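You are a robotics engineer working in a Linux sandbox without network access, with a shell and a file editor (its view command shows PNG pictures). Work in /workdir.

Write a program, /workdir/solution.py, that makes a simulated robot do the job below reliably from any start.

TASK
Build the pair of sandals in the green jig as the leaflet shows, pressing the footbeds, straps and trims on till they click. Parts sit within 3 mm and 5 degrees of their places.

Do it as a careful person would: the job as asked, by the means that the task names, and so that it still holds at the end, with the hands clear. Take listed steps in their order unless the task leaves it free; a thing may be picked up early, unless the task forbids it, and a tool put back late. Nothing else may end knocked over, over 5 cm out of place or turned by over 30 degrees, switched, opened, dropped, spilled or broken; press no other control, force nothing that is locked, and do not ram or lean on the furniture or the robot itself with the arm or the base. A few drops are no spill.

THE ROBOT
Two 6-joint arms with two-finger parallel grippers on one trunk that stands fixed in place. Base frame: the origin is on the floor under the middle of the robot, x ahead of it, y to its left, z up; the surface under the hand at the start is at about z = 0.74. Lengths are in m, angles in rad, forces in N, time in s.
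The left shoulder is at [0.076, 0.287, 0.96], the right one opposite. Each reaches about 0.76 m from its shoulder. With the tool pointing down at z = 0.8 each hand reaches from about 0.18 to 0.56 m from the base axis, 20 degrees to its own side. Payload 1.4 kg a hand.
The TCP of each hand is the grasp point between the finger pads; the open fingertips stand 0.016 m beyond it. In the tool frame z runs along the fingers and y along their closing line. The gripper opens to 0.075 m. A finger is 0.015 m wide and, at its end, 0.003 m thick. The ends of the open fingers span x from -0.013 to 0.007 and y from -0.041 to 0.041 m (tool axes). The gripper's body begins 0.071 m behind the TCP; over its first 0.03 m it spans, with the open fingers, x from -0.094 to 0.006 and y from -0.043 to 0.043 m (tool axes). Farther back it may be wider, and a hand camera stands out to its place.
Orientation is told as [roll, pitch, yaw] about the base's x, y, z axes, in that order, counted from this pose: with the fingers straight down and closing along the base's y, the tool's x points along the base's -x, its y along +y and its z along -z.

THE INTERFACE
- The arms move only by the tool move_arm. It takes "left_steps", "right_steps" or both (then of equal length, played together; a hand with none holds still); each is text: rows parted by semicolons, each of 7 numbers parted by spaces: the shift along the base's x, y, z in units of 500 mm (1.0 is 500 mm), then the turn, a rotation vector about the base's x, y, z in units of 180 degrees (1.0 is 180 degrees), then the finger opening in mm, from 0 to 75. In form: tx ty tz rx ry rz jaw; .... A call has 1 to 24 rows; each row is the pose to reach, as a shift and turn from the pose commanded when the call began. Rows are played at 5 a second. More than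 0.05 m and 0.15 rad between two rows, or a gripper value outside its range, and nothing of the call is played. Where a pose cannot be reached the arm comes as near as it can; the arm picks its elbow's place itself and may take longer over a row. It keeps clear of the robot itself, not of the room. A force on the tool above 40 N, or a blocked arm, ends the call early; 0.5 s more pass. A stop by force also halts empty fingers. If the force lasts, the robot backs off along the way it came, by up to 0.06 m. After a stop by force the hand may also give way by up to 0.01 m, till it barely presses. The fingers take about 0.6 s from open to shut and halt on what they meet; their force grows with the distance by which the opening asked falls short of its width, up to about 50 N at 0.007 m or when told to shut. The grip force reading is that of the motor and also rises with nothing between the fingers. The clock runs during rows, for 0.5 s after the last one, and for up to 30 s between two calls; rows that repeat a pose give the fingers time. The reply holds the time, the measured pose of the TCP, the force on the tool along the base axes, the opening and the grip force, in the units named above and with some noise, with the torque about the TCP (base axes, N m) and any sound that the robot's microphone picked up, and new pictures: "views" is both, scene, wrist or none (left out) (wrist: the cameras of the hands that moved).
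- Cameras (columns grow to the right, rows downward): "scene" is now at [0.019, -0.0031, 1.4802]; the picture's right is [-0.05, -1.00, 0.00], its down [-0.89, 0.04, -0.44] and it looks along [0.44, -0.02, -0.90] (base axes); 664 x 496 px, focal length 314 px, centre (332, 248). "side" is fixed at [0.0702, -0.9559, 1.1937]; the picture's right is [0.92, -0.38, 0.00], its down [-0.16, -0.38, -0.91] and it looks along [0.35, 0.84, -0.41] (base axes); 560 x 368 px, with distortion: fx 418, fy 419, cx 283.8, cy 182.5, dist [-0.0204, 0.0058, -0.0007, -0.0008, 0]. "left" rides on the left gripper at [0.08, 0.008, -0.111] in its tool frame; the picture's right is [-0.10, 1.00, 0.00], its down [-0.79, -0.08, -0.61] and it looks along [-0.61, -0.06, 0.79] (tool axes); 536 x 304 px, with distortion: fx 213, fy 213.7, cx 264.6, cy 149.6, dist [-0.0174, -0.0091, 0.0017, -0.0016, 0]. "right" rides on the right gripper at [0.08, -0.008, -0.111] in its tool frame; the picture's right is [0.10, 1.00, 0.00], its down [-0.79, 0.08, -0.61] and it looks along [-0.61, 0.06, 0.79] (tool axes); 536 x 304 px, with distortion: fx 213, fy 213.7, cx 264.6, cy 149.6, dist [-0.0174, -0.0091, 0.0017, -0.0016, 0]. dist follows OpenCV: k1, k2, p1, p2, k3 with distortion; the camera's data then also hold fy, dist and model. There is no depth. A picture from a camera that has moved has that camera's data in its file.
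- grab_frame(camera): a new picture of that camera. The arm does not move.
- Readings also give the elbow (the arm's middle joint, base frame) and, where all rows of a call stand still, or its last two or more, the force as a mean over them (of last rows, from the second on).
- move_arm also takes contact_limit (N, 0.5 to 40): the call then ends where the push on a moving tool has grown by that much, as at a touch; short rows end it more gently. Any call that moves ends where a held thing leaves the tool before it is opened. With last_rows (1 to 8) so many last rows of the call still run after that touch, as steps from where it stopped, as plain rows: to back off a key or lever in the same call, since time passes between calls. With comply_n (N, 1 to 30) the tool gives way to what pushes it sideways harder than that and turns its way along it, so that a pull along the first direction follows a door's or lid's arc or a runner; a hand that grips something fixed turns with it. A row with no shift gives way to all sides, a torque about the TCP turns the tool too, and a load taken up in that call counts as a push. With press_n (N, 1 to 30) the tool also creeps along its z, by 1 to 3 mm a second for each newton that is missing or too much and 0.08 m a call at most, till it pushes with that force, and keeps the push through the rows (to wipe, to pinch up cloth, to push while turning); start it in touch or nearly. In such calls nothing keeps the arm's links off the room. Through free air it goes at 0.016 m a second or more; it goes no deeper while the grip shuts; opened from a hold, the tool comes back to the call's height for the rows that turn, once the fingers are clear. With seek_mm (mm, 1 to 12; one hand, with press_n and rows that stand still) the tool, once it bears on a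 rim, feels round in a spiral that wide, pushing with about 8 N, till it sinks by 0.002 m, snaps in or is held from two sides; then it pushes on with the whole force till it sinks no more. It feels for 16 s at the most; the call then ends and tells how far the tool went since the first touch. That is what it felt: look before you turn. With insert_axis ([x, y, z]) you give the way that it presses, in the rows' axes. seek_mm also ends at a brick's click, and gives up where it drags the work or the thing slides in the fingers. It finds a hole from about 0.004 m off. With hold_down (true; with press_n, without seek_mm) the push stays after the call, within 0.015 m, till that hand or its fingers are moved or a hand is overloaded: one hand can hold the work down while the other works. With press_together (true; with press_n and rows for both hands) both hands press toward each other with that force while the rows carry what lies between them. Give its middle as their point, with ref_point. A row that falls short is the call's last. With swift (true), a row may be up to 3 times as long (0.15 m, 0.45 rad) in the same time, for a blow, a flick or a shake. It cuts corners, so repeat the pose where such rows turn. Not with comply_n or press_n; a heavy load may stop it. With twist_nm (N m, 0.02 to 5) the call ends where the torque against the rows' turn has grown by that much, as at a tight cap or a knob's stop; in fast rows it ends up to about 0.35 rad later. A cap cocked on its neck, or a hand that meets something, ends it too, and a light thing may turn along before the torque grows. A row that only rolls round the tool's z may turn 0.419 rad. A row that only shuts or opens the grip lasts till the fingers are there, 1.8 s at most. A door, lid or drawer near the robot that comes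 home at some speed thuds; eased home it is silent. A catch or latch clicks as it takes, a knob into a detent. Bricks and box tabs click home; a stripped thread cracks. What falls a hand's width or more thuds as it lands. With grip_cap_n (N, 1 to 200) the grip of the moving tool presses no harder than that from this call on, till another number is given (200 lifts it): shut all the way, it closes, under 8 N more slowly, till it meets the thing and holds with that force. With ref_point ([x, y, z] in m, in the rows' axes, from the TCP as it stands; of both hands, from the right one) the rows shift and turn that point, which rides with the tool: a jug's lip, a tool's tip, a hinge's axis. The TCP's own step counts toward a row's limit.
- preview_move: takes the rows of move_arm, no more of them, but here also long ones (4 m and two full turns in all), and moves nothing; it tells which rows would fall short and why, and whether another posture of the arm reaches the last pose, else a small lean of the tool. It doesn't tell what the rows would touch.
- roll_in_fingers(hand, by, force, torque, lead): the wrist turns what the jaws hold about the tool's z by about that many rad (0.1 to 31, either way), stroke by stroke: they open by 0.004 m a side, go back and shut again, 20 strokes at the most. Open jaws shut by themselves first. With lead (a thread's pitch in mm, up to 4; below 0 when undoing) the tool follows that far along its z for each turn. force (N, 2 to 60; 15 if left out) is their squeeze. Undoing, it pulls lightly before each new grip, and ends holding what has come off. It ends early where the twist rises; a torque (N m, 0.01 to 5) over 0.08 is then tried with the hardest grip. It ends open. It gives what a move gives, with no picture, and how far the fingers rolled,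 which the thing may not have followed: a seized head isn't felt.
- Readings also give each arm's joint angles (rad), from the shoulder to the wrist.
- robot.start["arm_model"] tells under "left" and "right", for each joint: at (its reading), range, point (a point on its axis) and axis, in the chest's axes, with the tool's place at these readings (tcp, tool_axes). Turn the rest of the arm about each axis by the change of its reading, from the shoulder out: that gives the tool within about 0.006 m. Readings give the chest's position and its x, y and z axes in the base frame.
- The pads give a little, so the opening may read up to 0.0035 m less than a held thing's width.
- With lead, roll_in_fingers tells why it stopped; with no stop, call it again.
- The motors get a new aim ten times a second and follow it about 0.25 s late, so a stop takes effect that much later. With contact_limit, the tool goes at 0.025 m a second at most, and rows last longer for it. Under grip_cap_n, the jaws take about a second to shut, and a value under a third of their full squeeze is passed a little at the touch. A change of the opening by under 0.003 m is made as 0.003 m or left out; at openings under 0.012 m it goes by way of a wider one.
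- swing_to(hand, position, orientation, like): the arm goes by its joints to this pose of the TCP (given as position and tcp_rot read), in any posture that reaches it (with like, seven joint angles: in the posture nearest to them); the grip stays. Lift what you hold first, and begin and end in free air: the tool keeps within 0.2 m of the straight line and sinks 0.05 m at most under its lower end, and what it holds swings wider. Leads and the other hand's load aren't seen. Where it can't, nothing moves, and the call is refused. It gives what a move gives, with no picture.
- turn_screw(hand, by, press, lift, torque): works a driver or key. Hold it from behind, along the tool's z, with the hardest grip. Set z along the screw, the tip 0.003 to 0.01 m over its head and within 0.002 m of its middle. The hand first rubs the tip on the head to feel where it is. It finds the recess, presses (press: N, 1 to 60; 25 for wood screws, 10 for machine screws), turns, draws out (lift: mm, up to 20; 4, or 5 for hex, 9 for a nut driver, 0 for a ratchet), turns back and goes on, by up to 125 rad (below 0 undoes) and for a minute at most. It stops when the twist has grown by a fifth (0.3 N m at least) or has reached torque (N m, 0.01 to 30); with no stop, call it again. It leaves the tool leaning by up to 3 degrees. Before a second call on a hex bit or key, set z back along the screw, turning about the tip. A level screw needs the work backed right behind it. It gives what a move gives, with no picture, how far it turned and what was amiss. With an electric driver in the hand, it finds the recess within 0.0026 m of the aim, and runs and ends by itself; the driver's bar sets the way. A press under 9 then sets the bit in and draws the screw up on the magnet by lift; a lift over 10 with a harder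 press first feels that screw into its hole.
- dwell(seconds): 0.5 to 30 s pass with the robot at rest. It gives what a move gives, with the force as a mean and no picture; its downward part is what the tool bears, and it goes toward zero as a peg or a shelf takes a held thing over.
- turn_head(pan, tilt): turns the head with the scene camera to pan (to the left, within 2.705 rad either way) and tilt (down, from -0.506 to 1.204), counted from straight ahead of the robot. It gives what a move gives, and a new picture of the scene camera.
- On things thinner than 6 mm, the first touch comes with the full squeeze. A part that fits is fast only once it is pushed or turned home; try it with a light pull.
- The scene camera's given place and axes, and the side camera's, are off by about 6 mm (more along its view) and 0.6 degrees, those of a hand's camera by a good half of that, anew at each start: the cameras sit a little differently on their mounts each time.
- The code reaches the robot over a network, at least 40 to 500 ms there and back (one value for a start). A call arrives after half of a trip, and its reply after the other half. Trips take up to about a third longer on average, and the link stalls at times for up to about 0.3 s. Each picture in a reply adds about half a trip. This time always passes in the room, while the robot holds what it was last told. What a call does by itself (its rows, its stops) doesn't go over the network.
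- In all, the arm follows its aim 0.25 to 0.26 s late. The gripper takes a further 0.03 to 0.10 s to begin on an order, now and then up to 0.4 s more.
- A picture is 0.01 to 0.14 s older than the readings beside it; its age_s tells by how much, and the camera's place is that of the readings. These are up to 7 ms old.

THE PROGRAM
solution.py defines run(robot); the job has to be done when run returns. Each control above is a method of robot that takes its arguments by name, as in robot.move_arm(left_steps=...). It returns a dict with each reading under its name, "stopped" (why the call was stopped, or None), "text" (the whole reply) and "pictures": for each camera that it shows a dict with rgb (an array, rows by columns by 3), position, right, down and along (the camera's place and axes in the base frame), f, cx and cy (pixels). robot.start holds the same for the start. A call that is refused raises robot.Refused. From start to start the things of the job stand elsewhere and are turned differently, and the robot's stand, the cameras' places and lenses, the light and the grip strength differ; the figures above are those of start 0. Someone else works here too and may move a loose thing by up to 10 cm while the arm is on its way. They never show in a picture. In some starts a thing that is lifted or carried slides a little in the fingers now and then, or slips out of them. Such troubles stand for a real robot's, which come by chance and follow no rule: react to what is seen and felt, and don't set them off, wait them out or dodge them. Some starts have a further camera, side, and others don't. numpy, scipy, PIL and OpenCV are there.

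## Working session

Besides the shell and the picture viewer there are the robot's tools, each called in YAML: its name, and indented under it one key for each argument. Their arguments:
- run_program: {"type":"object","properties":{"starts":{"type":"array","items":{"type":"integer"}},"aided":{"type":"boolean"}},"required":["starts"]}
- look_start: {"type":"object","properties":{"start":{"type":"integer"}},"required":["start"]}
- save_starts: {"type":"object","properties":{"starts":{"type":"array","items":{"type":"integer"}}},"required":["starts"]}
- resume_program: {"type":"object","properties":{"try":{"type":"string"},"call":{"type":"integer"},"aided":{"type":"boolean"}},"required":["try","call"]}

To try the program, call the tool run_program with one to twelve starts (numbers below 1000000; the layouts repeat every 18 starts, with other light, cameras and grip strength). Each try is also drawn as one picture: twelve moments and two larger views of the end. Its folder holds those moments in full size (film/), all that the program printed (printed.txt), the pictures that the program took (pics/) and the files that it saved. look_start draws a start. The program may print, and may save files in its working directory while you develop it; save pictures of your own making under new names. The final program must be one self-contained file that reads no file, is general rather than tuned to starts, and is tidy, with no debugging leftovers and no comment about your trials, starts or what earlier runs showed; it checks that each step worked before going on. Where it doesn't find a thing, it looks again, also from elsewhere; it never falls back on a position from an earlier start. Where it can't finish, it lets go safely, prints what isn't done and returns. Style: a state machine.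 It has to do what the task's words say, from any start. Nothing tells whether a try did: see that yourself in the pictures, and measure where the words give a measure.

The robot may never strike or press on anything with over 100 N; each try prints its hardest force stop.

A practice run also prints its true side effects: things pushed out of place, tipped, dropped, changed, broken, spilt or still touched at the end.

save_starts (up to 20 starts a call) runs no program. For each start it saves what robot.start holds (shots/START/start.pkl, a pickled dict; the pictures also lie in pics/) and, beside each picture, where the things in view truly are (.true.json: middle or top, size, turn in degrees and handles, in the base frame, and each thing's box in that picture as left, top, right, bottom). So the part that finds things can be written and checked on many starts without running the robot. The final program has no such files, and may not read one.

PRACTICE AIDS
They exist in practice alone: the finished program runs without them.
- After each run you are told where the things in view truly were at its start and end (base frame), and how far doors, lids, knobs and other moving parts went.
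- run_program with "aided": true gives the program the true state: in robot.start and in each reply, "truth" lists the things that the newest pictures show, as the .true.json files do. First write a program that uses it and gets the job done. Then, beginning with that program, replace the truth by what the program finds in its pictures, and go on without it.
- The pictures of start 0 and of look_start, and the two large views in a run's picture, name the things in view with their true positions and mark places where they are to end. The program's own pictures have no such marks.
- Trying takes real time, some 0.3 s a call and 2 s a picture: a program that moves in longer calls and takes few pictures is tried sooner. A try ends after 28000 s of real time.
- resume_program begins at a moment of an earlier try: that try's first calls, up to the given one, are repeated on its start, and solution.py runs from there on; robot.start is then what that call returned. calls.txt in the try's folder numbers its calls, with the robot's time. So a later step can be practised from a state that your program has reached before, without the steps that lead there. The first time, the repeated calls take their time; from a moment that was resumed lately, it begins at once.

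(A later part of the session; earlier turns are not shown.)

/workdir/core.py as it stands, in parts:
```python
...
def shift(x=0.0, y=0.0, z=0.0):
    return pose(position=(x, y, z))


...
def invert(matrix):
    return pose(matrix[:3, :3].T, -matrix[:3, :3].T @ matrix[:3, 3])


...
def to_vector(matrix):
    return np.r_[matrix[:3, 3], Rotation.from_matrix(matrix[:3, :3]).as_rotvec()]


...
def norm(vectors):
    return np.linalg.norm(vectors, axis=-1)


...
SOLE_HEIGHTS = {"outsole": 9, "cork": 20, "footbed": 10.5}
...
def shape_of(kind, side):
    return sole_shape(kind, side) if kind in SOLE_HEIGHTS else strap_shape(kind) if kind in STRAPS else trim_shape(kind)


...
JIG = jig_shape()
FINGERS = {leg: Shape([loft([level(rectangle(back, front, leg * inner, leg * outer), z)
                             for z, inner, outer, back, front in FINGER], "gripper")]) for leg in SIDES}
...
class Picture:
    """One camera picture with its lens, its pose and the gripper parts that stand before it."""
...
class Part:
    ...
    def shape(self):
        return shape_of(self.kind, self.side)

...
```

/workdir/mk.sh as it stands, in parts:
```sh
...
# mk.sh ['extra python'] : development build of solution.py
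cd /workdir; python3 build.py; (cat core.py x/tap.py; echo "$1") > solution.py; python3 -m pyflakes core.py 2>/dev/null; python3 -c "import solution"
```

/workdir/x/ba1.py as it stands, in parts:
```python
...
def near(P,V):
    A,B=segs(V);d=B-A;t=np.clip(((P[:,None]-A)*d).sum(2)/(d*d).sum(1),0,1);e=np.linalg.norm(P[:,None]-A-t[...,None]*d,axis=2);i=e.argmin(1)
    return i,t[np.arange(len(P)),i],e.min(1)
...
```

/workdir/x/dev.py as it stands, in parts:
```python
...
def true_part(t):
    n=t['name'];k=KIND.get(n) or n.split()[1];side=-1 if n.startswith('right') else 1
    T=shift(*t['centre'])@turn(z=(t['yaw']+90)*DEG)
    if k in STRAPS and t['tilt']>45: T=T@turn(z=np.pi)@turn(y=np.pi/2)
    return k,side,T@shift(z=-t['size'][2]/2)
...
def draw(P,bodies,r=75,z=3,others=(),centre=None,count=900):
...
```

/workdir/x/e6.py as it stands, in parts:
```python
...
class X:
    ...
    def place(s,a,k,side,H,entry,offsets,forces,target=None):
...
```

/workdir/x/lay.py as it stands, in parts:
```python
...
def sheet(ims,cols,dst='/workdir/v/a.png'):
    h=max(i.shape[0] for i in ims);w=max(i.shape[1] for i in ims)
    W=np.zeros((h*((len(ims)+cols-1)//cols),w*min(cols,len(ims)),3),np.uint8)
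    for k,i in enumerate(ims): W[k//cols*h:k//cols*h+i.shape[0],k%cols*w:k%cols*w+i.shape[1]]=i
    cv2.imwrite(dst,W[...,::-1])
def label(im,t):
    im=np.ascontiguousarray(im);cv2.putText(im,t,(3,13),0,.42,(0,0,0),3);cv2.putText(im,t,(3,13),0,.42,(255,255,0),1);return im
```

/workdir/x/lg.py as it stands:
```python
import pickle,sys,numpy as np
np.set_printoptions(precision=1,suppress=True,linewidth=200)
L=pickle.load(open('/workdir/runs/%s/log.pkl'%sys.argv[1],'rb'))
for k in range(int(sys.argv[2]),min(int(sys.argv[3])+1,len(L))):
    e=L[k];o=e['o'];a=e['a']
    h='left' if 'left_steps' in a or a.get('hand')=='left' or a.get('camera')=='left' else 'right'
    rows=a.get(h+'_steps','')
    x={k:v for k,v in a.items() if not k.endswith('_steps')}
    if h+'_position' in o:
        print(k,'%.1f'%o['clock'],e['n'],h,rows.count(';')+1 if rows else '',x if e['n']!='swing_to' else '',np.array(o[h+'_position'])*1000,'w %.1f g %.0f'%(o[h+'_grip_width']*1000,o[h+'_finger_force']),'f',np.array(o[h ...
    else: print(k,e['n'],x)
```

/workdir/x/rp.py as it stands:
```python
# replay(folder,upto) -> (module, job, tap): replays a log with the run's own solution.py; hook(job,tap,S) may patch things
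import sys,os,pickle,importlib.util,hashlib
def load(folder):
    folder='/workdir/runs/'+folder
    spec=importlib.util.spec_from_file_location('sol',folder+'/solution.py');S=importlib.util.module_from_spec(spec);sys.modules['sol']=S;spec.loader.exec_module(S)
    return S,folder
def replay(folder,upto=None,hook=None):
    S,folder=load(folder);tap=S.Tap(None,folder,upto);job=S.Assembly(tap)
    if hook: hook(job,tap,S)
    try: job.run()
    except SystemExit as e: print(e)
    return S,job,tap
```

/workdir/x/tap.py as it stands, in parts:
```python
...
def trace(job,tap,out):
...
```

```bash
cd /workdir; sed -n '/choose outsole/,$p' runs/027_start7/trace.txt | head -130 | cut -c1-130
```

```text
  43  147s choose outsole side 1 arm 1 at [564.1  91.1 757.5] tilt 37 cpu 1
  48  161s approach  cpu 2
  50  164s     fit take 0.97 364 [-0.9 -0.  -0.1 -2.2 -1.8 -6.1]
  51  165s     lower [-0.9  0.6 -1.3  2.5  7.1  0.3]
  54  171s take  cpu 0
  55  171s     fit find_in_hand 0.91 361 [ 0.3 -0.3  2.3  2.2  3.8  8.3]
  55  171s inspect fit w=7.1 cpu 0
  59  175s     fit locate 0.92 690 [ 1.8  1.6  0.7 -3.1 -2.2  2.1]
  59  175s     fit find_in_hand 0.96 338 [-0.1 -0.1  0.1 -3.2  1.1  1.2]
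  59  175s     measure [-0.6 -1.6 18.5 -0.8  0.7  1.2]
  61  176s     fit locate 0.91 692 [ 1.5  1.7 -0.7 -0.4 -0.2  2.4]
  61  176s     fit find_in_hand 0.96 334 [-0.1 -0.   0.1  0.2 -0.3  0.8]
  61  176s     measure [-1.7 -0.5  9.5 -1.7  3.2 -0.2]
  62  178s align  cpu 0
  64  183s     fit locate 0.88 725 [ 0.9  0.5 -0.  -1.   0.3  3. ]
  64  183s     fit find_in_hand 0.93 335 [-0.1 -0.2 -0.  -3.1 -1.   3.4]
  64  183s     measure [-2.2  1.9  1.7  2.9  9.5  1. ]
  65  184s insert snaps 0 cpu 0
  67  188s release  cpu 0
  68  188s     fit locate 0.90 736 [ 0.2  0.4  0.4 -2.9  2.3  2.9]
  68  188s     fit find_in_place 0.94 275 [ 0.   0.   0.1 -0.   1.  -0.6]
  68  188s verify [ 0.   0.   0.6 -3.9 -2.9 -0. ] cpu 0
  68  188s search missing  cpu 0
  68  188s choose outsole side -1 arm -1 at [ 585.8 -288.3  757.5] tilt 29 cpu 0
  72  201s approach  cpu 1
  74  203s     fit take 0.89 364 [-0.9  1.   0.5  1.4 -2.7 -5.8]
  76  205s     lower [-1.4  0.3 -2.6  2.4  5.5 -1.2]
  79  211s take  cpu 0
  80  211s     fit find_in_hand 0.94 361 [-0.1  0.5  1.6  7.  -0.1 -5.7]
  80  211s inspect fit w=7.1 cpu 0
  84  215s     fit locate 0.90 783 [ 2.3  0.3  0.8 -2.5 -0.9 -4. ]
  84  215s     fit find_in_hand 0.95 325 [-0.2 -0.   0.2 -1.2 -0.1  0.6]
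  84  215s     measure [-3.7 -0.5 15.7 -0.1  3.7  5.1]
  86  216s     fit locate 0.90 775 [ 1.7  0.4 -0.3 -2.3  2.1 -4.5]
  86  216s     fit find_in_hand 0.95 327 [-0.1 -0.   0.1  2.1 -0.3 -0.2]
  86  216s     measure [-0.3  1.1 12.1  5.3 -2.1  1. ]
  87  217s align  cpu 0
  89  223s     fit locate 0.88 843 [ 1.1  0.9 -0.  -2.1  1.6 -2.5]
  89  223s     fit find_in_hand 0.90 324 [ 0.3  0.1 -0.2  0.3 -4.4 -1.6]
  89  223s     measure [-3.1 -1.3  1.9 -0.   9.6 -0.4]
  90  224s insert snaps 0 cpu 0
  92  228s release  cpu 0
  93  228s     fit locate 0.90 821 [-0.2  1.1  0.3 -0.1  0.9 -2.3]
  93  228s     fit find_in_place 0.95 286 [-0.   0.   0.2  1.5  2.6 -0.1]
  93  228s verify [-0.   0.   1.1  8.3  0.3  0. ] cpu 0
  93  228s search missing  cpu 0
  93  228s choose cork side -1 arm 1 at [549.8 216.3 750. ] tilt 37 cpu 0
  96  239s approach  cpu 1
  98  241s     fit take 0.79 457 [ 0.7  0.3 -0.2  0.7 -0.3  3.3]
  99  243s     lower [ 0.2  0.2 -1.   3.5 -2.8 -1.7]
 102  249s take  cpu 0
 103  249s     fit find_in_hand 0.55 407 [ 1.2 -0.2  0.3 -1.1 -1.4 -4.2]
 103  249s inspect fit w=56.4 cpu 0
 107  254s     fit locate 0.84 1086 [ 0.8  1.4 -0.5 -4.1 -2.9 -1. ]
 107  254s     fit find_sandal 0.73 302 [-0.1  0.1  0.   0.   0.   0.5]
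 107  254s     fit find_in_hand 0.55 414 [ 0.2 -0.1 -0.1  3.9 -1.7 -0.1]
 107  254s     measure [-2.3 -2.  39.3  9.   6.9 -1.4]
 109  255s     fit locate 0.84 1198 [ 0.7  0.1  0.6 -6.3 -2.7 -0.4]
 109  255s     fit find_sandal 0.75 308 [-0.1  0.1  0.  -0.   0.   0.7]
 109  255s     fit find_in_hand 0.52 414 [-0.   0.   0.   1.2 -0.2 -0. ]
 109  255s     measure [-1.1  2.  29.8  6.7  0.4 -0.4]
 111  257s align  cpu 0
 113  262s     fit locate 0.67 1391 [-0.   0.1  0.3 -3.5 -4.  -3. ]
 113  262s     fit find_sandal 0.57 253 [-1.4  0.6  0.   0.   0.  -7.6]
 113  262s     fit find_in_hand 0.52 418 [-0.4 -0.1  0.4 -2.6 -5.8 -2.6]
 113  262s     measure [-1.8  0.4 13.8  7.7 14.9 -1.8]
 114  264s insert snaps 0 cpu 0
 116  268s release  cpu 0
 117  268s     fit locate 0.83 829 [ 0.2 -0.  -0.4 -4.4 -0.8 -0.3]
 117  268s     fit find_in_place 0.81 409 [-0.2 -0.1  0.1 -1.5  1.1 -0.7]
 117  268s verify [ -1.3  -1.2   0.9  -4.5   0.8 -12.2] cpu 0
 117  268s search missing  cpu 0
 117  268s choose cork side 1 arm -1 at [ 523.1 -410.   750. ] tilt 20 cpu 0
 121  280s approach  cpu 1
 125  284s     fit take 0.81 364 [-0.4  1.   0.7 -2.4  1.1  6.2]
 126  286s     lower [ 0.3  0.6 -0.1  2.3  5.  -1.8]
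 129  291s take  cpu 0
 130  291s     fit find_in_hand 0.77 303 [  0.1  -0.3   0.7  -8.9   4.4 -11.5]
 130  291s inspect fit w=55.5 cpu 0
 133  296s     fit locate 0.86 508 [ 2.3 -2.1  0.9 -0.1 -8.  -8. ]
 133  296s     fit find_sandal 0.99 36 [ 0.1  0.2 -0.  -0.  -0.   1.5]
 133  296s     fit find_in_hand 0.87 372 [ 0.1  0.1 -0.1 -1.4 -0.8  0.1]
 133  296s     measure [-5.   2.7 38.2  2.1 14.4  7.4]
 135  297s     fit locate 0.87 457 [ 1.2 -0.5  1.1  1.  -6.7 -5.2]
 135  297s     fit find_sandal 0.00 0 [0. 0. 0. 0. 0. 0.]
 135  297s     fit find_in_hand 0.87 395 [-0.1 -0.  -0.   1.  -0.8 -0.8]
 135  297s     measure [ 0.3 -1.4 30.9 -0.1 -2.4 -2.8]
 137  299s align  cpu 0
 139  304s     fit locate 0.88 523 [ 0.7 -0.9  0.6 -0.7 -8.1 -4.6]
 139  304s     fit find_sandal 0.00 0 [0. 0. 0. 0. 0. 0.]
 139  304s     fit find_in_hand 0.87 399 [ 0.1 -0.   0.1 -0.4  1.1  0.5]
 139  304s     measure [-4.4 -1.7 17.3 -7.7 26.8  1.2]
 140  307s insert snaps 0 cpu 0
 142  310s release  cpu 0
 143  310s     fit locate 0.75 592 [ 1.6 -0.6  0.6  2.9 -6.4 -2.6]
 143  310s     fit find_in_place 0.83 356 [-1.  -0.1  0.2 -0.1 -1.3 -0.3]
 143  310s !! verify the cork does not sit in its place
 143  310s verify [-3.3 -1.   0.2  2.1  8.3 -2.9] cpu 0
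 143  310s recover  cpu 0
 143  310s search missing  cpu 0
 143  310s choose cork side 1 arm 1 at [498.6 -22.6 767.2] tilt 20 cpu 0
 148  324s     fit review 0.93 360 [ 0.3  0.  -0.   1.6  0.7 -0.2]
 148  324s approach  cpu 1
 151  326s     fit take 0.84 463 [ 0.4 -0.4 -0.3 -1.4 -0.   0.2]
 153  329s     lower [-0.4  0.3 -2.2  4.9  2.4  0.5]
 156  334s take  cpu 0
 157  334s     fit find_in_hand 0.77 298 [ 0.4  0.3  2.1  3.1 -3.4  1.5]
 157  334s inspect fit w=55.5 cpu 0
 160  337s     fit locate 0.87 529 [ 0.4 -0.8  0.4  0.4 -9.3 -5.7]
 160  337s     fit find_sandal 0.00 0 [0. 0. 0. 0. 0. 0.]
 160  337s     fit find_in_hand 0.87 387 [ 0.2 -0.1 -0.1  0.7 -0.7 -1. ]
 160  337s     measure [-1.   2.3 37.1  2.9 10.6  3.5]
 163  339s     fit locate 0.88 539 [ 0.4 -1.2  0.5  0.9 -8.5 -4.8]
 163  339s     fit find_sandal 0.00 0 [0. 0. 0. 0. 0. 0.]
 163  339s     fit find_in_hand 0.86 385 [-0.   0.  -0.   2.6  0.6 -0.4]
 163  339s     measure [-0.8  1.4 28.6  6.8  3.2 -1.3]
 165  341s align  cpu 0
 167  346s     fit locate 0.85 545 [ 1.6  0.5  0.9  0.8 -8.4 -3.7]
 167  346s     fit find_sandal 0.00 0 [0. 0. 0. 0. 0. 0.]
 167  346s     fit find_in_hand 0.87 387 [ 0.   0.2 -0.   6.2  3.2  1.3]
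 167  346s     measure [-4.2  1.2 18.8 16.9 12.7  2.6]
 168  348s insert snaps 0 cpu 0
 170  352s release  cpu 0
 171  352s     fit locate 0.80 601 [ 0.9 -0.3  0.7  2.  -9.3 -5.3]
 171  352s     fit find_in_place 0.95 390 [-0.5  0.   0.1 -0.1 -0.7  0.4]
 171  352s !! verify the cork does not sit in its place
 171  352s verify [-3.4 -0.   0.2 -2.8  7.9 -1.3] cpu 0
 171  352s recover  cpu 0
 171  352s search missing  cpu 0
 171  352s choose cork side 1 arm -1 at [498.5 -21.5 767.2] tilt 20 cpu 0
```

```bash
cd /workdir && grep -v "    fit" runs/027_start12/trace.txt | head -40 | cut -c1-130; python3 x/lg.py 027_start12 52 66
```

```text
   5   10s survey missing instep flower buckle dome cpu 26
  34  103s calibrate missing instep flower buckle dome cpu 25
  36  128s search missing flower buckle dome cpu 4
  39  138s search missing dome cpu 2
  41  143s search missing  cpu 1
  41  143s search missing  cpu 0
  41  143s choose EARLY buckle side -1 arm -1 at [ 198.  -151.   744.4] tilt 22 cpu 1
  44  154s approach  cpu 1
  47  157s     lower [ 0.2  0.5  0.4  1.1  1.9 -3.3]
  50  162s take  cpu 0
  51  162s inspect rest w=42.5 cpu 1
  57  172s rest  cpu 0
  57  172s choose EARLY buckle side 1 arm -1 at [184.3   7.  744.4] tilt 30 cpu 1
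  58  176s !! approach the right arm fell short of its aim
  58  176s approach  cpu 0
  60  178s recover  cpu 0
  60  178s search missing  cpu 0
  60  178s choose EARLY buckle side 1 arm -1 at [184.3   7.  744.4] tilt 30 cpu 1
  61  180s !! approach the right arm fell short of its aim
  61  180s approach  cpu 0
  63  182s recover  cpu 0
  63  182s search missing  cpu 0
  63  182s choose EARLY buckle side 1 arm -1 at [184.3   7.  744.4] tilt 30 cpu 1
  64  184s !! approach the right arm fell short of its aim
  64  184s approach  cpu 0
  66  186s recover  cpu 0
  66  186s search missing  cpu 0
  66  186s choose EARLY buckle side 1 arm -1 at [184.3   7.  744.4] tilt 30 cpu 1
  67  189s !! approach the right arm fell short of its aim
  67  189s approach  cpu 0
  69  191s recover  cpu 0
  69  191s search missing  cpu 0
  69  191s choose EARLY buckle side 1 arm -1 at [184.3   7.  744.4] tilt 30 cpu 1
  70  193s !! approach the right arm fell short of its aim
  70  193s approach  cpu 0
  72  195s recover  cpu 0
  72  195s search missing  cpu 0
  72  195s choose EARLY buckle side 1 arm -1 at [184.3   7.  744.4] tilt 30 cpu 1
  73  198s !! approach the right arm fell short of its aim
  73  198s approach  cpu 0
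52 166.2 move_arm right 12 {} [ 263.5 -451.4  813.7] w 42.5 g 48 f [-1.3  1.   0.4]  
53 grab_frame {'camera': 'right'}
54 167.5 move_arm right 3 {} [ 263.3 -451.8  771.7] w 42.5 g 48 f [0.1 0.5 0.9]  
55 168.7 move_arm right 3 {} [ 263.3 -451.2  763.7] w 42.5 g 48 f [-0.3  0.3  2.9]  
56 169.9 move_arm right 3 {'grip_cap_n': 200} [ 264.  -450.1  763.6] w 54.2 g 0 f [-0.2  0.5  2.7]  
57 171.9 move_arm right 7 {} [ 264.3 -449.1  812.6] w 54.6 g 0 f [-0.7  0.4 -0.4]  
58 176.1 move_arm right 16 {} [195.2   0.5 841.6] w 44.6 g 0 f [ 2.3  1.7 -0.7]  
59 176.9 swing_to right   [194.3   0.7 842.1] w 44.6 g 0 f [ 2.5  0.8 -1.8]  
60 178.3 move_arm right 4 {} [195.1  -0.3 873.2] w 44.6 g 0 f [ 0.3 -0.8 -0.3]  
61 180.2 move_arm right 5 {} [191.8   5.  867.4] w 44.6 g 0 f [-1.   0.1 -0.2]  
62 181.0 swing_to right   [192.    4.7 867.4] w 44.6 g 0 f [ 0.4 -0.2  0.1]  
63 182.4 move_arm right 4 {} [192.2   4.2 898.1] w 44.6 g 0 f [ 1.5  1.1 -0.5]  
64 184.4 move_arm right 5 {} [191.8   5.4 868.4] w 44.6 g 0 f [-0.3 -0.4  0.2]  
65 185.2 swing_to right   [191.6   5.3 868.5] w 44.6 g 0 f [-1.   0.   0.9]  
66 186.5 move_arm right 4 {} [191.6   4.5 899.5] w 44.6 g 0 f [-0.6  0.4 -1.1]  
```

```bash
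cd /workdir && cat x/dev.py | head -40; awk '$1>=255 && $1<=345' runs/027_start7/trace.txt | grep -v "fit take\|cpu" | cut -c1-130 | head -70
```

```text
# ---- dev helpers
import pickle,time,os
np.set_printoptions(precision=1,suppress=True,linewidth=200)
KIND={'toe strap':'toe','instep strap':'instep','ankle strap':'ankle','leather flower':'flower','dress buckle':'buckle','dome stud':'dome'}
def true_part(t):
    n=t['name'];k=KIND.get(n) or n.split()[1];side=-1 if n.startswith('right') else 1
    T=shift(*t['centre'])@turn(z=(t['yaw']+90)*DEG)
    if k in STRAPS and t['tilt']>45: T=T@turn(z=np.pi)@turn(y=np.pi/2)
    return k,side,T@shift(z=-t['size'][2]/2)
class Tap:
    def __init__(s,robot,replay=None):
        s.r=robot;s.Refused=robot.Refused;s.old=pickle.load(open('/workdir/runs/%s/log.pkl'%replay[0],'rb'))[:replay[1]+1] if replay else []
        s.start=s.old[0]['o'] if replay else robot.start;s.log=[dict(n='start',a={},o=dict(s.start))];s.last=s.start
    def __getattr__(s,n):
        def f(**a):
            k=len(s.log)
            if k<len(s.old):
                assert s.old[k]['n']==n,(k,n,s.old[k]['n'])
                if s.old[k]['a']!=a: print('replay differs',k)
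                o=s.old[k]['o']
            else: o=getattr(s.r,n)(**a)
            s.last=o;s.log.append(dict(n=n,a=a,o=dict(o)));return o
        return f
    def save(s): pickle.dump(s.log,open('log.pkl','wb'))
def draw(P,bodies,r=75,z=3,others=(),centre=None,count=900):
    c=Contour(P,bodies,others,count)
    u=centre if centre is not None else (c.pixels.min(0)+c.pixels.max(0))/2 if len(c.pixels) else P.centre
    rx,ry=(r,r) if np.isscalar(r) else r
    M=np.array([[-z,0,rx*z+u[0]*z],[0,-z,ry*z+u[1]*z]],float)
    im=cv2.warpAffine(np.clip(P.rgb,0,255).astype(np.uint8),M,(int(2*rx*z),int(2*ry*z)),flags=cv2.INTER_CUBIC)
    if len(c.pixels):
      for p in c.pixels@M[:,:2].T+M[:,2]:
        x,y=np.rint(p).astype(int)
        if 0<=x<im.shape[1] and 0<=y<im.shape[0]: im[y,x]=(0,255,255)
    return im
I4=np.eye(4)
 258  482s     lower [-1.4 -0.2 -3.8 -1.7  1.6  1.2]
 262  488s     fit find_in_hand 0.77 291 [-0.8  0.1  0.4 -6.9  0.4  5.7]
 265  490s     fit locate 0.84 585 [ 0.7 -0.1 -0.2  1.2 -3.1 -2.4]
 265  490s     fit find_sandal 0.00 0 [0. 0. 0. 0. 0. 0.]
 265  490s     fit find_in_hand 0.84 384 [ 0.2 -0.  -0.2 -2.6 -2.  -0.7]
 265  490s     measure [-1.2 -0.1 37.9 -4.6  2.3 -1. ]
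 267  491s     fit locate 0.83 553 [ 0.9 -0.  -0.1  3.1 -2.6 -2.3]
 267  491s     fit find_sandal 0.00 0 [0. 0. 0. 0. 0. 0.]
 267  491s     fit find_in_hand 0.85 382 [0.  0.  0.  0.1 0.4 0.3]
 267  491s     measure [-1.5  0.4 30.7 -0.2  4.5 -0.2]
 271  499s     fit locate 0.86 529 [ 0.3 -0.1 -0.5  2.  -2.8 -2.4]
 271  499s     fit find_sandal 0.00 0 [0. 0. 0. 0. 0. 0.]
 271  499s     fit find_in_hand 0.83 387 [-0.3 -0.  -0.1 -0.1 15.2  0.3]
 271  499s     measure [ 0.1  1.2 27.   6.1 19.   2.4]
 274  502s     fit locate 0.85 547 [ 1.1  0.2  0.5  2.4 -3.4 -1.4]
 274  502s     fit find_sandal 0.00 0 [0. 0. 0. 0. 0. 0.]
 274  502s     fit find_in_hand 0.84 386 [-0.   0.  -0.1 -2.7  1.8  0.6]
 274  502s     measure [ 0.6  0.1 40.4  1.2  1.6  0.1]
 277  504s     fit locate 0.85 543 [ 0.5 -0.6 -0.4  2.  -2.4 -2.9]
 277  504s     fit find_sandal 0.00 0 [0. 0. 0. 0. 0. 0.]
 277  504s     fit find_in_hand 0.84 386 [-0.  -0.   0.  -1.8  0.2 -0.1]
 277  504s     measure [ 0.3  0.  31.9 -3.4 -1.3 -0.3]
 281  511s     fit locate 0.86 527 [-0.1  0.  -0.4  3.4 -3.7 -4.6]
 281  511s     fit find_sandal 0.00 0 [0. 0. 0. 0. 0. 0.]
 281  511s     fit find_in_hand 0.82 388 [-0.2  0.  -0.2  3.  12.   0.3]
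 281  511s     measure [-0.5  0.9 26.7  7.8 16.7  7.5]
 284  514s     fit locate 0.83 564 [ 0.8 -0.4  0.4  1.4 -3.4 -2.2]
 284  514s     fit find_sandal 0.00 0 [0. 0. 0. 0. 0. 0.]
 284  514s     fit find_in_hand 0.84 392 [ 0.1 -0.1 -0.  -3.3  1.5 -0.1]
 284  514s     measure [-0.3 -0.8 37.8 -2.9  5.6 -0.3]
 286  515s     fit locate 0.86 513 [ 0.5 -0.7 -0.1  2.3 -1.1 -2.6]
 286  515s     fit find_sandal 0.00 0 [0. 0. 0. 0. 0. 0.]
 286  515s     fit find_in_hand 0.81 394 [-0.1  0.   0.   1.2 -0.5  0.2]
 286  515s     measure [ 0.9  1.  32.6  5.6 -3.4  0.3]
 290  522s     fit locate 0.83 516 [ 0.2 -0.6 -0.6 -0.4 -0.7 -2.1]
 290  522s     fit find_sandal 0.00 0 [0. 0. 0. 0. 0. 0.]
 290  522s     fit find_in_hand 0.84 399 [-0.2  0.  -0.2 -0.8 13.   0.7]
 290  522s     measure [ 0.2  1.1 26.4  9.4 10.1  0.2]
 293  525s     fit locate 0.86 552 [ 0.7 -0.2  0.5  1.2 -2.3 -0.5]
 293  525s     fit find_sandal 0.00 0 [0. 0. 0. 0. 0. 0.]
 293  525s     fit find_in_hand 0.84 397 [ 0.1 -0.  -0.1 -3.6  2.3 -0. ]
 293  525s     measure [-0.4 -0.3 37.8 -6.2  6.9 -1.1]
 295  526s     fit locate 0.85 531 [ 0.8 -0.2  0.2  2.1 -2.3 -1.9]
 295  526s     fit find_sandal 0.00 0 [0. 0. 0. 0. 0. 0.]
 295  526s     fit find_in_hand 0.84 397 [-0.1 -0.   0.   1.1 -1.3 -0.1]
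 295  526s     measure [ 1.   0.8 33.5  3.4 -7.2  0.1]
 298  533s     fit locate 0.83 519 [ 0.2 -0.6 -1.   1.2 -0.2 -2.6]
 298  533s     fit find_sandal 0.00 0 [0. 0. 0. 0. 0. 0.]
 298  533s     fit find_in_hand 0.83 405 [-0.3 -0.  -0.3 -1.4 19.7  1.9]
 298  533s     measure [ 0.3  2.4 26.7  9.  15.8  4.5]
 298  533s !! insert the cork does not go into its place
 299  533s     fit find_in_hand 0.74 304 [-0.3 -0.   0.2 -4.6  4.   1.6]
 302  536s     fit locate 0.85 549 [ 0.6 -0.1  0.1  1.5 -1.4 -0.3]
 302  536s     fit find_sandal 0.00 0 [0. 0. 0. 0. 0. 0.]
 302  536s     fit find_in_hand 0.83 401 [ 0.2  0.  -0.2  1.8 -4.2 -1.2]
 302  536s     measure [ 0.8  0.7 38.8  3.4 -2.1  0.9]
 304  537s     fit locate 0.86 515 [-0.   0.3  0.4  2.  -3.7 -1.4]
 304  537s     fit find_sandal 0.00 0 [0. 0. 0. 0. 0. 0.]
 304  537s     fit find_in_hand 0.86 400 [ 0.   0.   0.   1.4  1.6 -0.2]
 304  537s     measure [ 0.8  0.4 31.1  4.   2.4  2.4]
 307  544s     fit locate 0.84 531 [-0.2  0.  -0.6 -1.7 -0.7  0.3]
 307  544s     fit find_sandal 0.00 0 [0. 0. 0. 0. 0. 0.]
 307  544s     fit find_in_hand 0.82 409 [-0.1  0.  -0.1  4.6  7.   0.1]
 307  544s     measure [-1.6  1.9 26.5 16.3  4.4 -1.9]
 310  546s     fit locate 0.87 571 [ 0.2 -0.1  0.2  2.2 -3.  -1.5]
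 310  546s     fit find_sandal 0.00 0 [0. 0. 0. 0. 0. 0.]
 310  546s     fit find_in_hand 0.84 403 [ 0.1 -0.1 -0.  -6.3  2.1 -0.3]
 310  546s     measure [ -2.8   0.5  35.2 -10.9  12.7   3.3]
 312  548s     fit locate 0.82 545 [ 0.4 -0.4  0.4  0.5 -2.  -2.9]
 312  548s     fit find_sandal 0.00 0 [0. 0. 0. 0. 0. 0.]
```

```bash
cd /workdir && grep -n "choose\|!!\|verify\|measure" runs/027_start3/trace.txt | cut -d: -f2- | head -75 | cut -c1-110
```

```text
  37  143s choose outsole side 1 arm 1 at [454.7 198.5 757.5] tilt 0 cpu 1
  50  165s     measure [-1.5 -3.1 16.8  4.  -3.3 -6.2]
  53  167s     measure [-0.3  0.8  7.6  6.5  2.9  2.3]
  57  175s     measure [-1.5  0.2  2.3  5.1  2.6 -0.6]
  61  181s verify [ 0.  -0.   1.6  0.6 -2.2 -0. ] cpu 0
  61  181s choose outsole side -1 arm -1 at [ 466.6 -181.8  757.5] tilt 10 cpu 0
  74  207s     measure [-0.3  0.8 16.9 -5.6  1.2 -0.8]
  77  210s     measure [ 0.9 -2.   9.5 -2.7  1.2 -9.5]
  82  219s     measure [-0.8 -0.5  2.  -5.   9.4 -7.1]
  86  224s verify [ 0.  -0.   1.3  1.5 -0.8 -0. ] cpu 0
  86  224s choose cork side -1 arm 1 at [524.5 340.2 750. ] tilt 20 cpu 0
 102  254s     measure [-2.8 -1.3 37.6  8.6  3.2  6.5]
 106  257s     measure [ 0.8 -1.2 31.6 -6.   2.   2.5]
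 111  266s     measure [-0.   1.6 26.4 13.9  2.   8.3]
 114  270s     measure [-1.1 -0.6 40.7 -4.5  1.1  0. ]
 117  272s     measure [-0.3 -0.8 32.6 -3.2 -1.1  0.5]
 121  280s     measure [ 0.7  3.1 26.3 21.2  2.5  0.6]
 124  284s     measure [ 1.   1.5 38.   8.9 -8.5  0.9]
 127  286s     measure [ 0.6  0.1 33.2  2.7 -5.2  1.4]
 131  294s     measure [-1.4  0.3 26.5  8.6  6.4  3.9]
 134  298s     measure [-1.4 -0.8 37.1 -0.1  1.7 -2.5]
 137  300s     measure [-1.7 -0.2 30.   1.5  2.  -2.1]
 140  307s     measure [-0.1  1.4 26.3  8.9  6.1  2.3]
 140  307s !! insert the cork does not go into its place
 144  311s     measure [ 0.6 -0.4 39.5  4.6  2.8  5.8]
 146  313s     measure [-0.3  0.1 30.5  2.7  0.7 -0.9]
 149  320s     measure [-0.7  2.5 26.4 16.3  3.6  1.9]
 152  324s     measure [-1.  -0.8 37.9 -3.9 -0.2 -1.2]
 154  325s     measure [ 0.5 -1.6 32.2 -9.  -3.7 -2.9]
 157  332s     measure [ 0.   1.  26.2  9.9  2.5 -1. ]
 160  336s     measure [-0.6  0.5 37.3  2.1  0.1 -0.8]
 162  337s     measure [-1.   0.5 31.7  2.8 -0.9 -0.8]
 166  345s     measure [ 0.2 -0.4 26.2  4.2  2.4  2.1]
 169  349s     measure [-0.4 -0.1 38.3 -1.9 -2.   1.1]
 171  350s     measure [-0.3  0.1 32.4 -0.3 -3.2  2.7]
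 174  358s     measure [ 0.3  0.1 26.3  1.  -3.1 -1.7]
 174  358s !! insert the cork does not go into its place
 178  362s     measure [-0.3  0.3 40.6  3.5  2.8  2.9]
 180  363s     measure [-0.4  0.4 32.   1.  -0.3  3.5]
 183  370s     measure [ 0.   1.6 26.4 12.6  6.   1.6]
 186  374s     measure [-0.6 -0.5 37.5 -3.  -3.  -2.4]
 188  376s     measure [ 0.2 -0.8 31.5 -0.4 -1.7 -1.1]
 191  383s     measure [-0.3  1.1 26.3 12.9  5.6  3.8]
 194  386s     measure [-0.3 -1.2 37.9 -3.8  1.   0.3]
 197  389s     measure [-0.5  0.1 28.7  2.4  5.3 -0.1]
 200  396s     measure [-2.7  1.3 16.4 12.4 16.8  3.6]
 204  402s verify [-2.4  0.4  0.4 15.   0.6  3.9] cpu 0
 204  402s choose cork side 1 arm -1 at [ 479.1 -298.   750. ] tilt 20 cpu 0
 219  432s     measure [-2.2  1.7 42.4 15.6  3.   7.1]
 222  435s     measure [ 0.5 -0.2 30.1  3.4 -4.7 -1.4]
 226  443s     measure [ 1.   0.8 27.8  8.8  6.4 -1.1]
 229  447s     measure [ 1.1 -1.8 37.4 -1.5  0.3 -3.8]
 231  448s     measure [ 0.6 -0.8 32.1  3.5 -3.5 -1.6]
 234  455s     measure [ 0.8  2.4 27.7  7.1  4.6  0.4]
 237  459s     measure [-1.3 -0.8 37.  -3.1  3.4 -3.1]
 239  461s     measure [-0.8  0.6 32.   3.6 -2.2  2.9]
 244  470s     measure [-3.2 -2.5 16.9 -3.1 10.5 -1.3]
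 248  476s !! verify the cork does not sit in its place
 248  476s verify [-2.1 -1.4  2.2  6.9  2.4 -5.5] cpu 0
 248  476s choose cork side 1 arm 1 at [455.3  78.4 769.2] tilt 0 cpu 0
 262  503s     measure [ 0.8 -0.9 41.2  3.1 -0.7  8.5]
 264  504s     measure [-0.7  0.2 31.4  4.2 -1.   4.4]
 268  513s     measure [-0.8  0.8 20.9  3.5 11.   4.8]
 272  520s verify [-0.8  0.7  2.4 -5.5  3.8  2.3] cpu 0
 272  520s choose footbed side 1 arm 1 at [568.9 492.4 745.3] tilt 20 cpu 0
 287  542s     measure [-2.9 -1.8 19.6 -7.6  7.7  2.2]
 291  546s     measure [-0.   1.4  9.4  3.6  0.8  0.4]
 295  554s     measure [-1.4  0.1  3.3  1.6  2.3  0.8]
 304  570s verify [-1.5  0.1  2.8  2.7  5.2  2.9] cpu 0
 304  570s choose footbed side -1 arm -1 at [ 579.5 -423.7  745.3] tilt 20 cpu 0
 318  599s     measure [-2.1 -0.4 15.6 -5.7  7.8 -5.1]
 320  600s     measure [-1.  -0.8 10.  -0.5  2.2  4.7]
 324  608s     measure [-1.7  0.3  2.3  7.5  9.7  0.5]
 333  625s verify [-2.6  0.4  1.2  3.2 10.5  3.4] cpu 0
 333  625s choose toe side -1 arm 1 at [ 284.1 -172.9  752. ] tilt 15 cpu 1
```

```bash
cd /workdir/x && cat > dump.py <<'E'
# dump.py run upto : replays, stores every traced fit with its picture, bodies and truth in runs/RUN/fits.pkl
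import sys,pickle,os,numpy as np,cv2
from rp import *
run,upto=sys.argv[1],int(sys.argv[2]);out=[]
def hook(job,tap,S):
    S.trace(job,tap,open('/dev/null','w'))
    names={id(S.JIG):'jig',**{id(v):('finger',k) for k,v in S.FINGERS.items()},**{id(S.shape_of(k,sd)):(k,sd) for k in S.KINDS for sd in S.SIDES}}
    def H(call,who,P,bodies,r,others):
        out.append(dict(call=call,who=who,P={k:(v.astype(np.uint8) if k=='rgb' else v) for k,v in P.__dict__.items()},bodies=[(names[id(s)],T) for s,T in bodies],others=[(names[id(s)],T) for s,T in others],
            pose=r.pose,support=r.support,truth=tap.log[call]['o'].get('truth'),jig=job.place.jig if job.place else None,outsoles=dict(job.place.outsoles) if job.place else None,
            kind=job.part.kind if job.part else None,side=job.side,tool=job.arm.tool if job.arm else None,arm=job.arm.side if job.arm else None))
    S.HOOK=H
replay(run,upto,hook)
for d in out: d['P']['rgb']=None;d['P']['blocked']=np.packbits(d['P']['blocked'])
pickle.dump(out,open('/workdir/runs/%s/fits.pkl'%run,'wb'))
E
cat >> lay.py <<'E'
def fits(run):
    log=pickle.load(open('/workdir/runs/%s/log.pkl'%run,'rb'));out=pickle.load(open('/workdir/runs/%s/fits.pkl'%run,'rb'))
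    sh=lambda n:JIG if n=='jig' else FINGERS[n[1]] if n[0]=='finger' else shape_of(n[0],n[1] if n[0] in SOLE_HEIGHTS else 1)
    class D(dict):
        __getattr__=dict.__getitem__
        @property
        def picture(d):
            P=Picture.__new__(Picture);P.__dict__.update(d['P']);P.rgb=cv2.imdecode(list(log[d.call]['o']['pictures'].values())[0]['rgb'],1).astype(np.float32)
            P.blocked=np.unpackbits(P.blocked)[:P.size.prod()].reshape(P.size[::-1]);return P
        @property
        def placed(d): return [(s,d.pose@T) for s,T in d.bodies]
        def true(d,kind,near):
            c=[true_part(t)[2] for t in d.truth or [] if true_part(t)[0]==kind];return min(c,key=lambda T:norm(T[:3,3]-near[:3,3])) if c else None
    out=[D(d) for d in out]
    for d in out:
        for k in('bodies','others'): d[k]=[(sh(n),T) for n,T in d[k]]
    return out
E
export OMP_NUM_THREADS=1; (python3 dump.py 027_start3 805 & python3 dump.py 027_start7 416; wait) 2>&1 | grep -v Setback | tail -3; python3 - <<'E'
import pickle
L=pickle.load(open('/workdir/runs/027_start3/log.pkl','rb'))
print(L[204]['o']['truth'][:3])
E
```

```text
Not built in: left cork, left footbed, right footbed, left toe, right toe, left instep, right instep, left ankle, right ankle, left flower, right flower, left buckle, right buckle, left dome, right dome
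Not built in: left instep, left ankle, right ankle, left flower, right flower, left buckle, right buckle, left dome, right dome
[{'name': 'left outsole', 'centre': [0.45, 0.079, 0.765], 'size': [0.086, 0.235, 0.035], 'yaw': -90.0, 'tilt': 0, 'foot_top_z': [0.748, 0.783]}, {'name': 'left cork platform', 'centre': [0.468, -0.3, 0.75], 'size': [0.086, 0.235, 0.02], 'yaw': -90.0, 'tilt': 0, 'foot_top_z': [0.74, 0.76]}, {'name': 'right outsole', 'centre': [0.45, -0.039, 0.765], 'size': [0.086, 0.235, 0.035], 'yaw': -90.0, 'tilt': 0, 'foot_top_z': [0.748, 0.783]}]
```

```bash
cd /workdir/x && cat > f1.py <<'E'
from lay import *
for run,J in(('027_start3',shift(.45,.02,.748)),('027_start7',shift(.5,-.08,.748))):
    F=fits(run);print(run);last=None
    for d in F:
        if d.who in('find_in_place','find_in_hand') and d.kind in SOLE_HEIGHTS and d.call<(335 if run[-1]=='3' else 300):
            T=d.true(d.kind,d.pose)
            if T is None or abs(T[:2,3]-J[:2,3]).max()>.08: continue
            est=to_vector(invert(d.jig)@d.pose)*1000;tr=to_vector(invert(J)@T)*1000
            O=d.true('outsole',d.pose);eo=to_vector(d.outsoles[d.side])*1000
            if d.who=='find_in_place' or d.call%3==0: print(d.call,d.who[8:],d.kind,d.side,'arm',d.arm,'sup %.2f'%d.support,'err',(est-tr)[[0,1,2]],'| outsole err',(eo-to_vector(invert(J)@O)*1000)[:2] if O is not None else '')
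E
python3 f1.py
```

```text
027_start3
57 hand outsole 1 arm 1 sup 0.92 err [-0.5 -1.7  1.8] | outsole err [ 1.  -1.9]
61 place outsole 1 arm 1 sup 0.94 err [-0.3 -1.   2.1] | outsole err [ 0.  -0.9]
86 place outsole -1 arm -1 sup 0.95 err [0.1 0.8 1.8] | outsole err [0.  0.9]
102 hand cork -1 arm 1 sup 0.82 err [-3.1 -0.2  0.6] | outsole err [0.7 0.1]
111 hand cork -1 arm 1 sup 0.81 err [-3.2 -0.7  0.4] | outsole err [ 0.8 -0.3]
114 hand cork -1 arm 1 sup 0.82 err [-3.2 -0.9  0.7] | outsole err [ 0.8 -0.2]
117 hand cork -1 arm 1 sup 0.84 err [-2.6 -1.1  0.6] | outsole err [ 0.7 -0.3]
141 hand cork -1 arm 1 sup 0.75 err [-2.4 -1.1  0.5] | outsole err [ 0.8 -0.5]
144 hand cork -1 arm 1 sup 0.82 err [-3.5 -0.9  0.5] | outsole err [ 0.8 -0.5]
162 hand cork -1 arm 1 sup 0.82 err [-3.3 -1.1 -0.3] | outsole err [ 0.7 -0.6]
171 hand cork -1 arm 1 sup 0.84 err [-2.7 -0.5  0.4] | outsole err [ 0.6 -0.7]
174 hand cork -1 arm 1 sup 0.80 err [-3.3 -0.5  0.3] | outsole err [ 0.5 -0.7]
180 hand cork -1 arm 1 sup 0.82 err [-3.  -1.3  0. ] | outsole err [ 0.4 -0.6]
183 hand cork -1 arm 1 sup 0.80 err [-2.5 -1.   0.4] | outsole err [ 0.4 -0.6]
186 hand cork -1 arm 1 sup 0.81 err [-3.2 -1.2  0.5] | outsole err [ 0.5 -0.7]
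204 place cork -1 arm 1 sup 0.86 err [-3.3 -0.4  0.4] | outsole err [ 0.2 -0.8]
219 hand cork 1 arm -1 sup 0.85 err [-1.5 -1.3  1.4] | outsole err [-0.3 -1. ]
222 hand cork 1 arm -1 sup 0.87 err [-1.8 -1.2  1.1] | outsole err [-0.3 -1. ]
231 hand cork 1 arm -1 sup 0.87 err [-2.7 -0.8  1.1] | outsole err [-0.3 -1. ]
234 hand cork 1 arm -1 sup 0.87 err [-1.5 -0.6  1.7] | outsole err [-0.3 -1. ]
237 hand cork 1 arm -1 sup 0.89 err [-1.6 -0.8  2. ] | outsole err [-0.3 -1. ]
248 place cork 1 arm -1 sup 0.82 err [-2.4 -1.4  2.2] | outsole err [0.7 1. ]
264 hand cork 1 arm 1 sup 0.87 err [-1.  -0.7  1.4] | outsole err [ 0.7 -1. ]
272 place cork 1 arm 1 sup 0.91 err [-1.1 -1.2  2.4] | outsole err [-0.3 -1. ]
291 hand footbed 1 arm 1 sup 0.86 err [-0.8 -1.2  1.9] | outsole err [-0.8 -0.6]
304 place footbed 1 arm 1 sup 0.91 err [-1.2 -0.5  2.3] | outsole err [ 0.2 -0.6]
318 hand footbed -1 arm -1 sup 0.92 err [-2.  -0.2  1.1] | outsole err [ 0.2 -0.8]
324 hand footbed -1 arm -1 sup 0.93 err [-1.5  0.5  0.8] | outsole err [ 1.2 -0.8]
333 place footbed -1 arm -1 sup 0.92 err [-1.4 -0.4  0.7] | outsole err [ 1.2 -0.8]
027_start7
68 place outsole 1 arm 1 sup 0.94 err [-0.7 -0.5  1.1] | outsole err [-1.  -0.9]
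84 hand outsole -1 arm -1 sup 0.95 err [-2.7  0.4  0.2] | outsole err [1.  0.9]
93 place outsole -1 arm -1 sup 0.95 err [-1.   0.7  1.6] | outsole err [-1.   0.9]
117 place cork -1 arm 1 sup 0.81 err [-2.8  0.2  0.9] | outsole err [-0.5  1.5]
135 hand cork 1 arm -1 sup 0.87 err [-2.4  0.4 -0.1] | outsole err [-0.6 -0.3]
143 place cork 1 arm -1 sup 0.83 err [-2.9 -0.3  0.2] | outsole err [1.4 1.7]
171 place cork 1 arm 1 sup 0.95 err [-3.1  0.7  0.2] | outsole err [ 1.4 -0.3]
183 hand cork 1 arm -1 sup 0.77 err [-1.6 -0.4  1.2] | outsole err [1.4 1.7]
186 hand cork 1 arm -1 sup 0.79 err [-2.9 -0.   0.4] | outsole err [1.7 2. ]
192 hand cork 1 arm -1 sup 0.86 err [-2.7 -0.1  0.2] | outsole err [1.7 2. ]
196 place cork 1 arm -1 sup 0.85 err [-2.9 -0.1  0.3] | outsole err [1.7 2. ]
210 hand cork 1 arm 1 sup 0.85 err [-0.8 -0.3  0.9] | outsole err [ 1.7 -1. ]
213 hand cork 1 arm 1 sup 0.89 err [-1.8  0.6  0.3] | outsole err [ 1.7 -1. ]
219 hand cork 1 arm 1 sup 0.83 err [-1.8  0.3  0.3] | outsole err [ 1.7 -1. ]
223 place cork 1 arm 1 sup 0.93 err [-2.4  0.3  0. ] | outsole err [ 0.7 -1. ]
251 place cork 1 arm -1 sup 0.84 err [-3.6  0.5  0.2] | outsole err [0.8 1.1]
267 hand cork 1 arm -1 sup 0.85 err [-2.7  0.5 -0.3] | outsole err [0.8 2.1]
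```

```bash
cd /workdir/x && cat > f2.py <<'E'
from lay import *
import sys
ims=[]
for run,calls in((r.split(':')[0],r.split(':')[1].split(',')) for r in sys.argv[3:]):
    F=fits(run)
    for c in calls:
        d=[d for d in F if d.call==int(c)][-1];P=d.picture
        im=draw(P,d.placed,eval(sys.argv[1]),float(sys.argv[2]),d.others);ims.append(label(im,'%s %s %s %.2f'%(run[-2:],c,d.who,d.support)))
sheet(ims,2 if ims[0].shape[1]>480 else 4)
E
python3 f2.py "(135,150)" 2.6 027_start3:144,204
```

```text
(no output)
```

View /workdir/v/a.png

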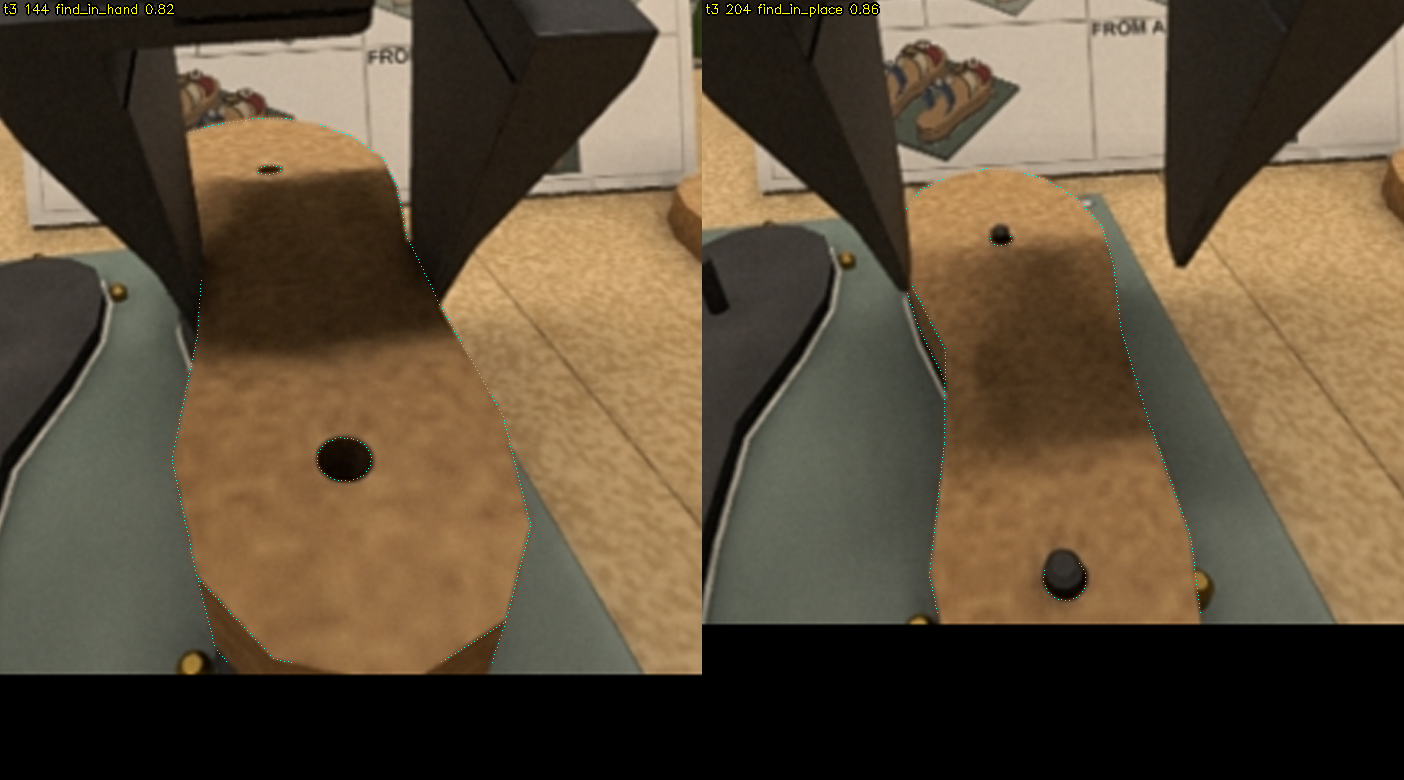

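```bash
cd /workdir/x && cat > f3.py <<'E'
from lay import *
F=fits('027_start3');ims=[]
for c in (204,):
    d=[d for d in F if d.call==c and d.who=='locate'][-1];P=d.picture
    im=draw(P,d.placed,(268,152),3.0,[o for o in d.others if o[0] in FINGERS.values()],centre=np.array([268,152]),count=3000);ims.append(label(im[150:,150:-100],'%s %s %.2f'%(c,d.who,d.support)))
sheet(ims,1)
E
python3 f3.py
```

```text
(no output)
```

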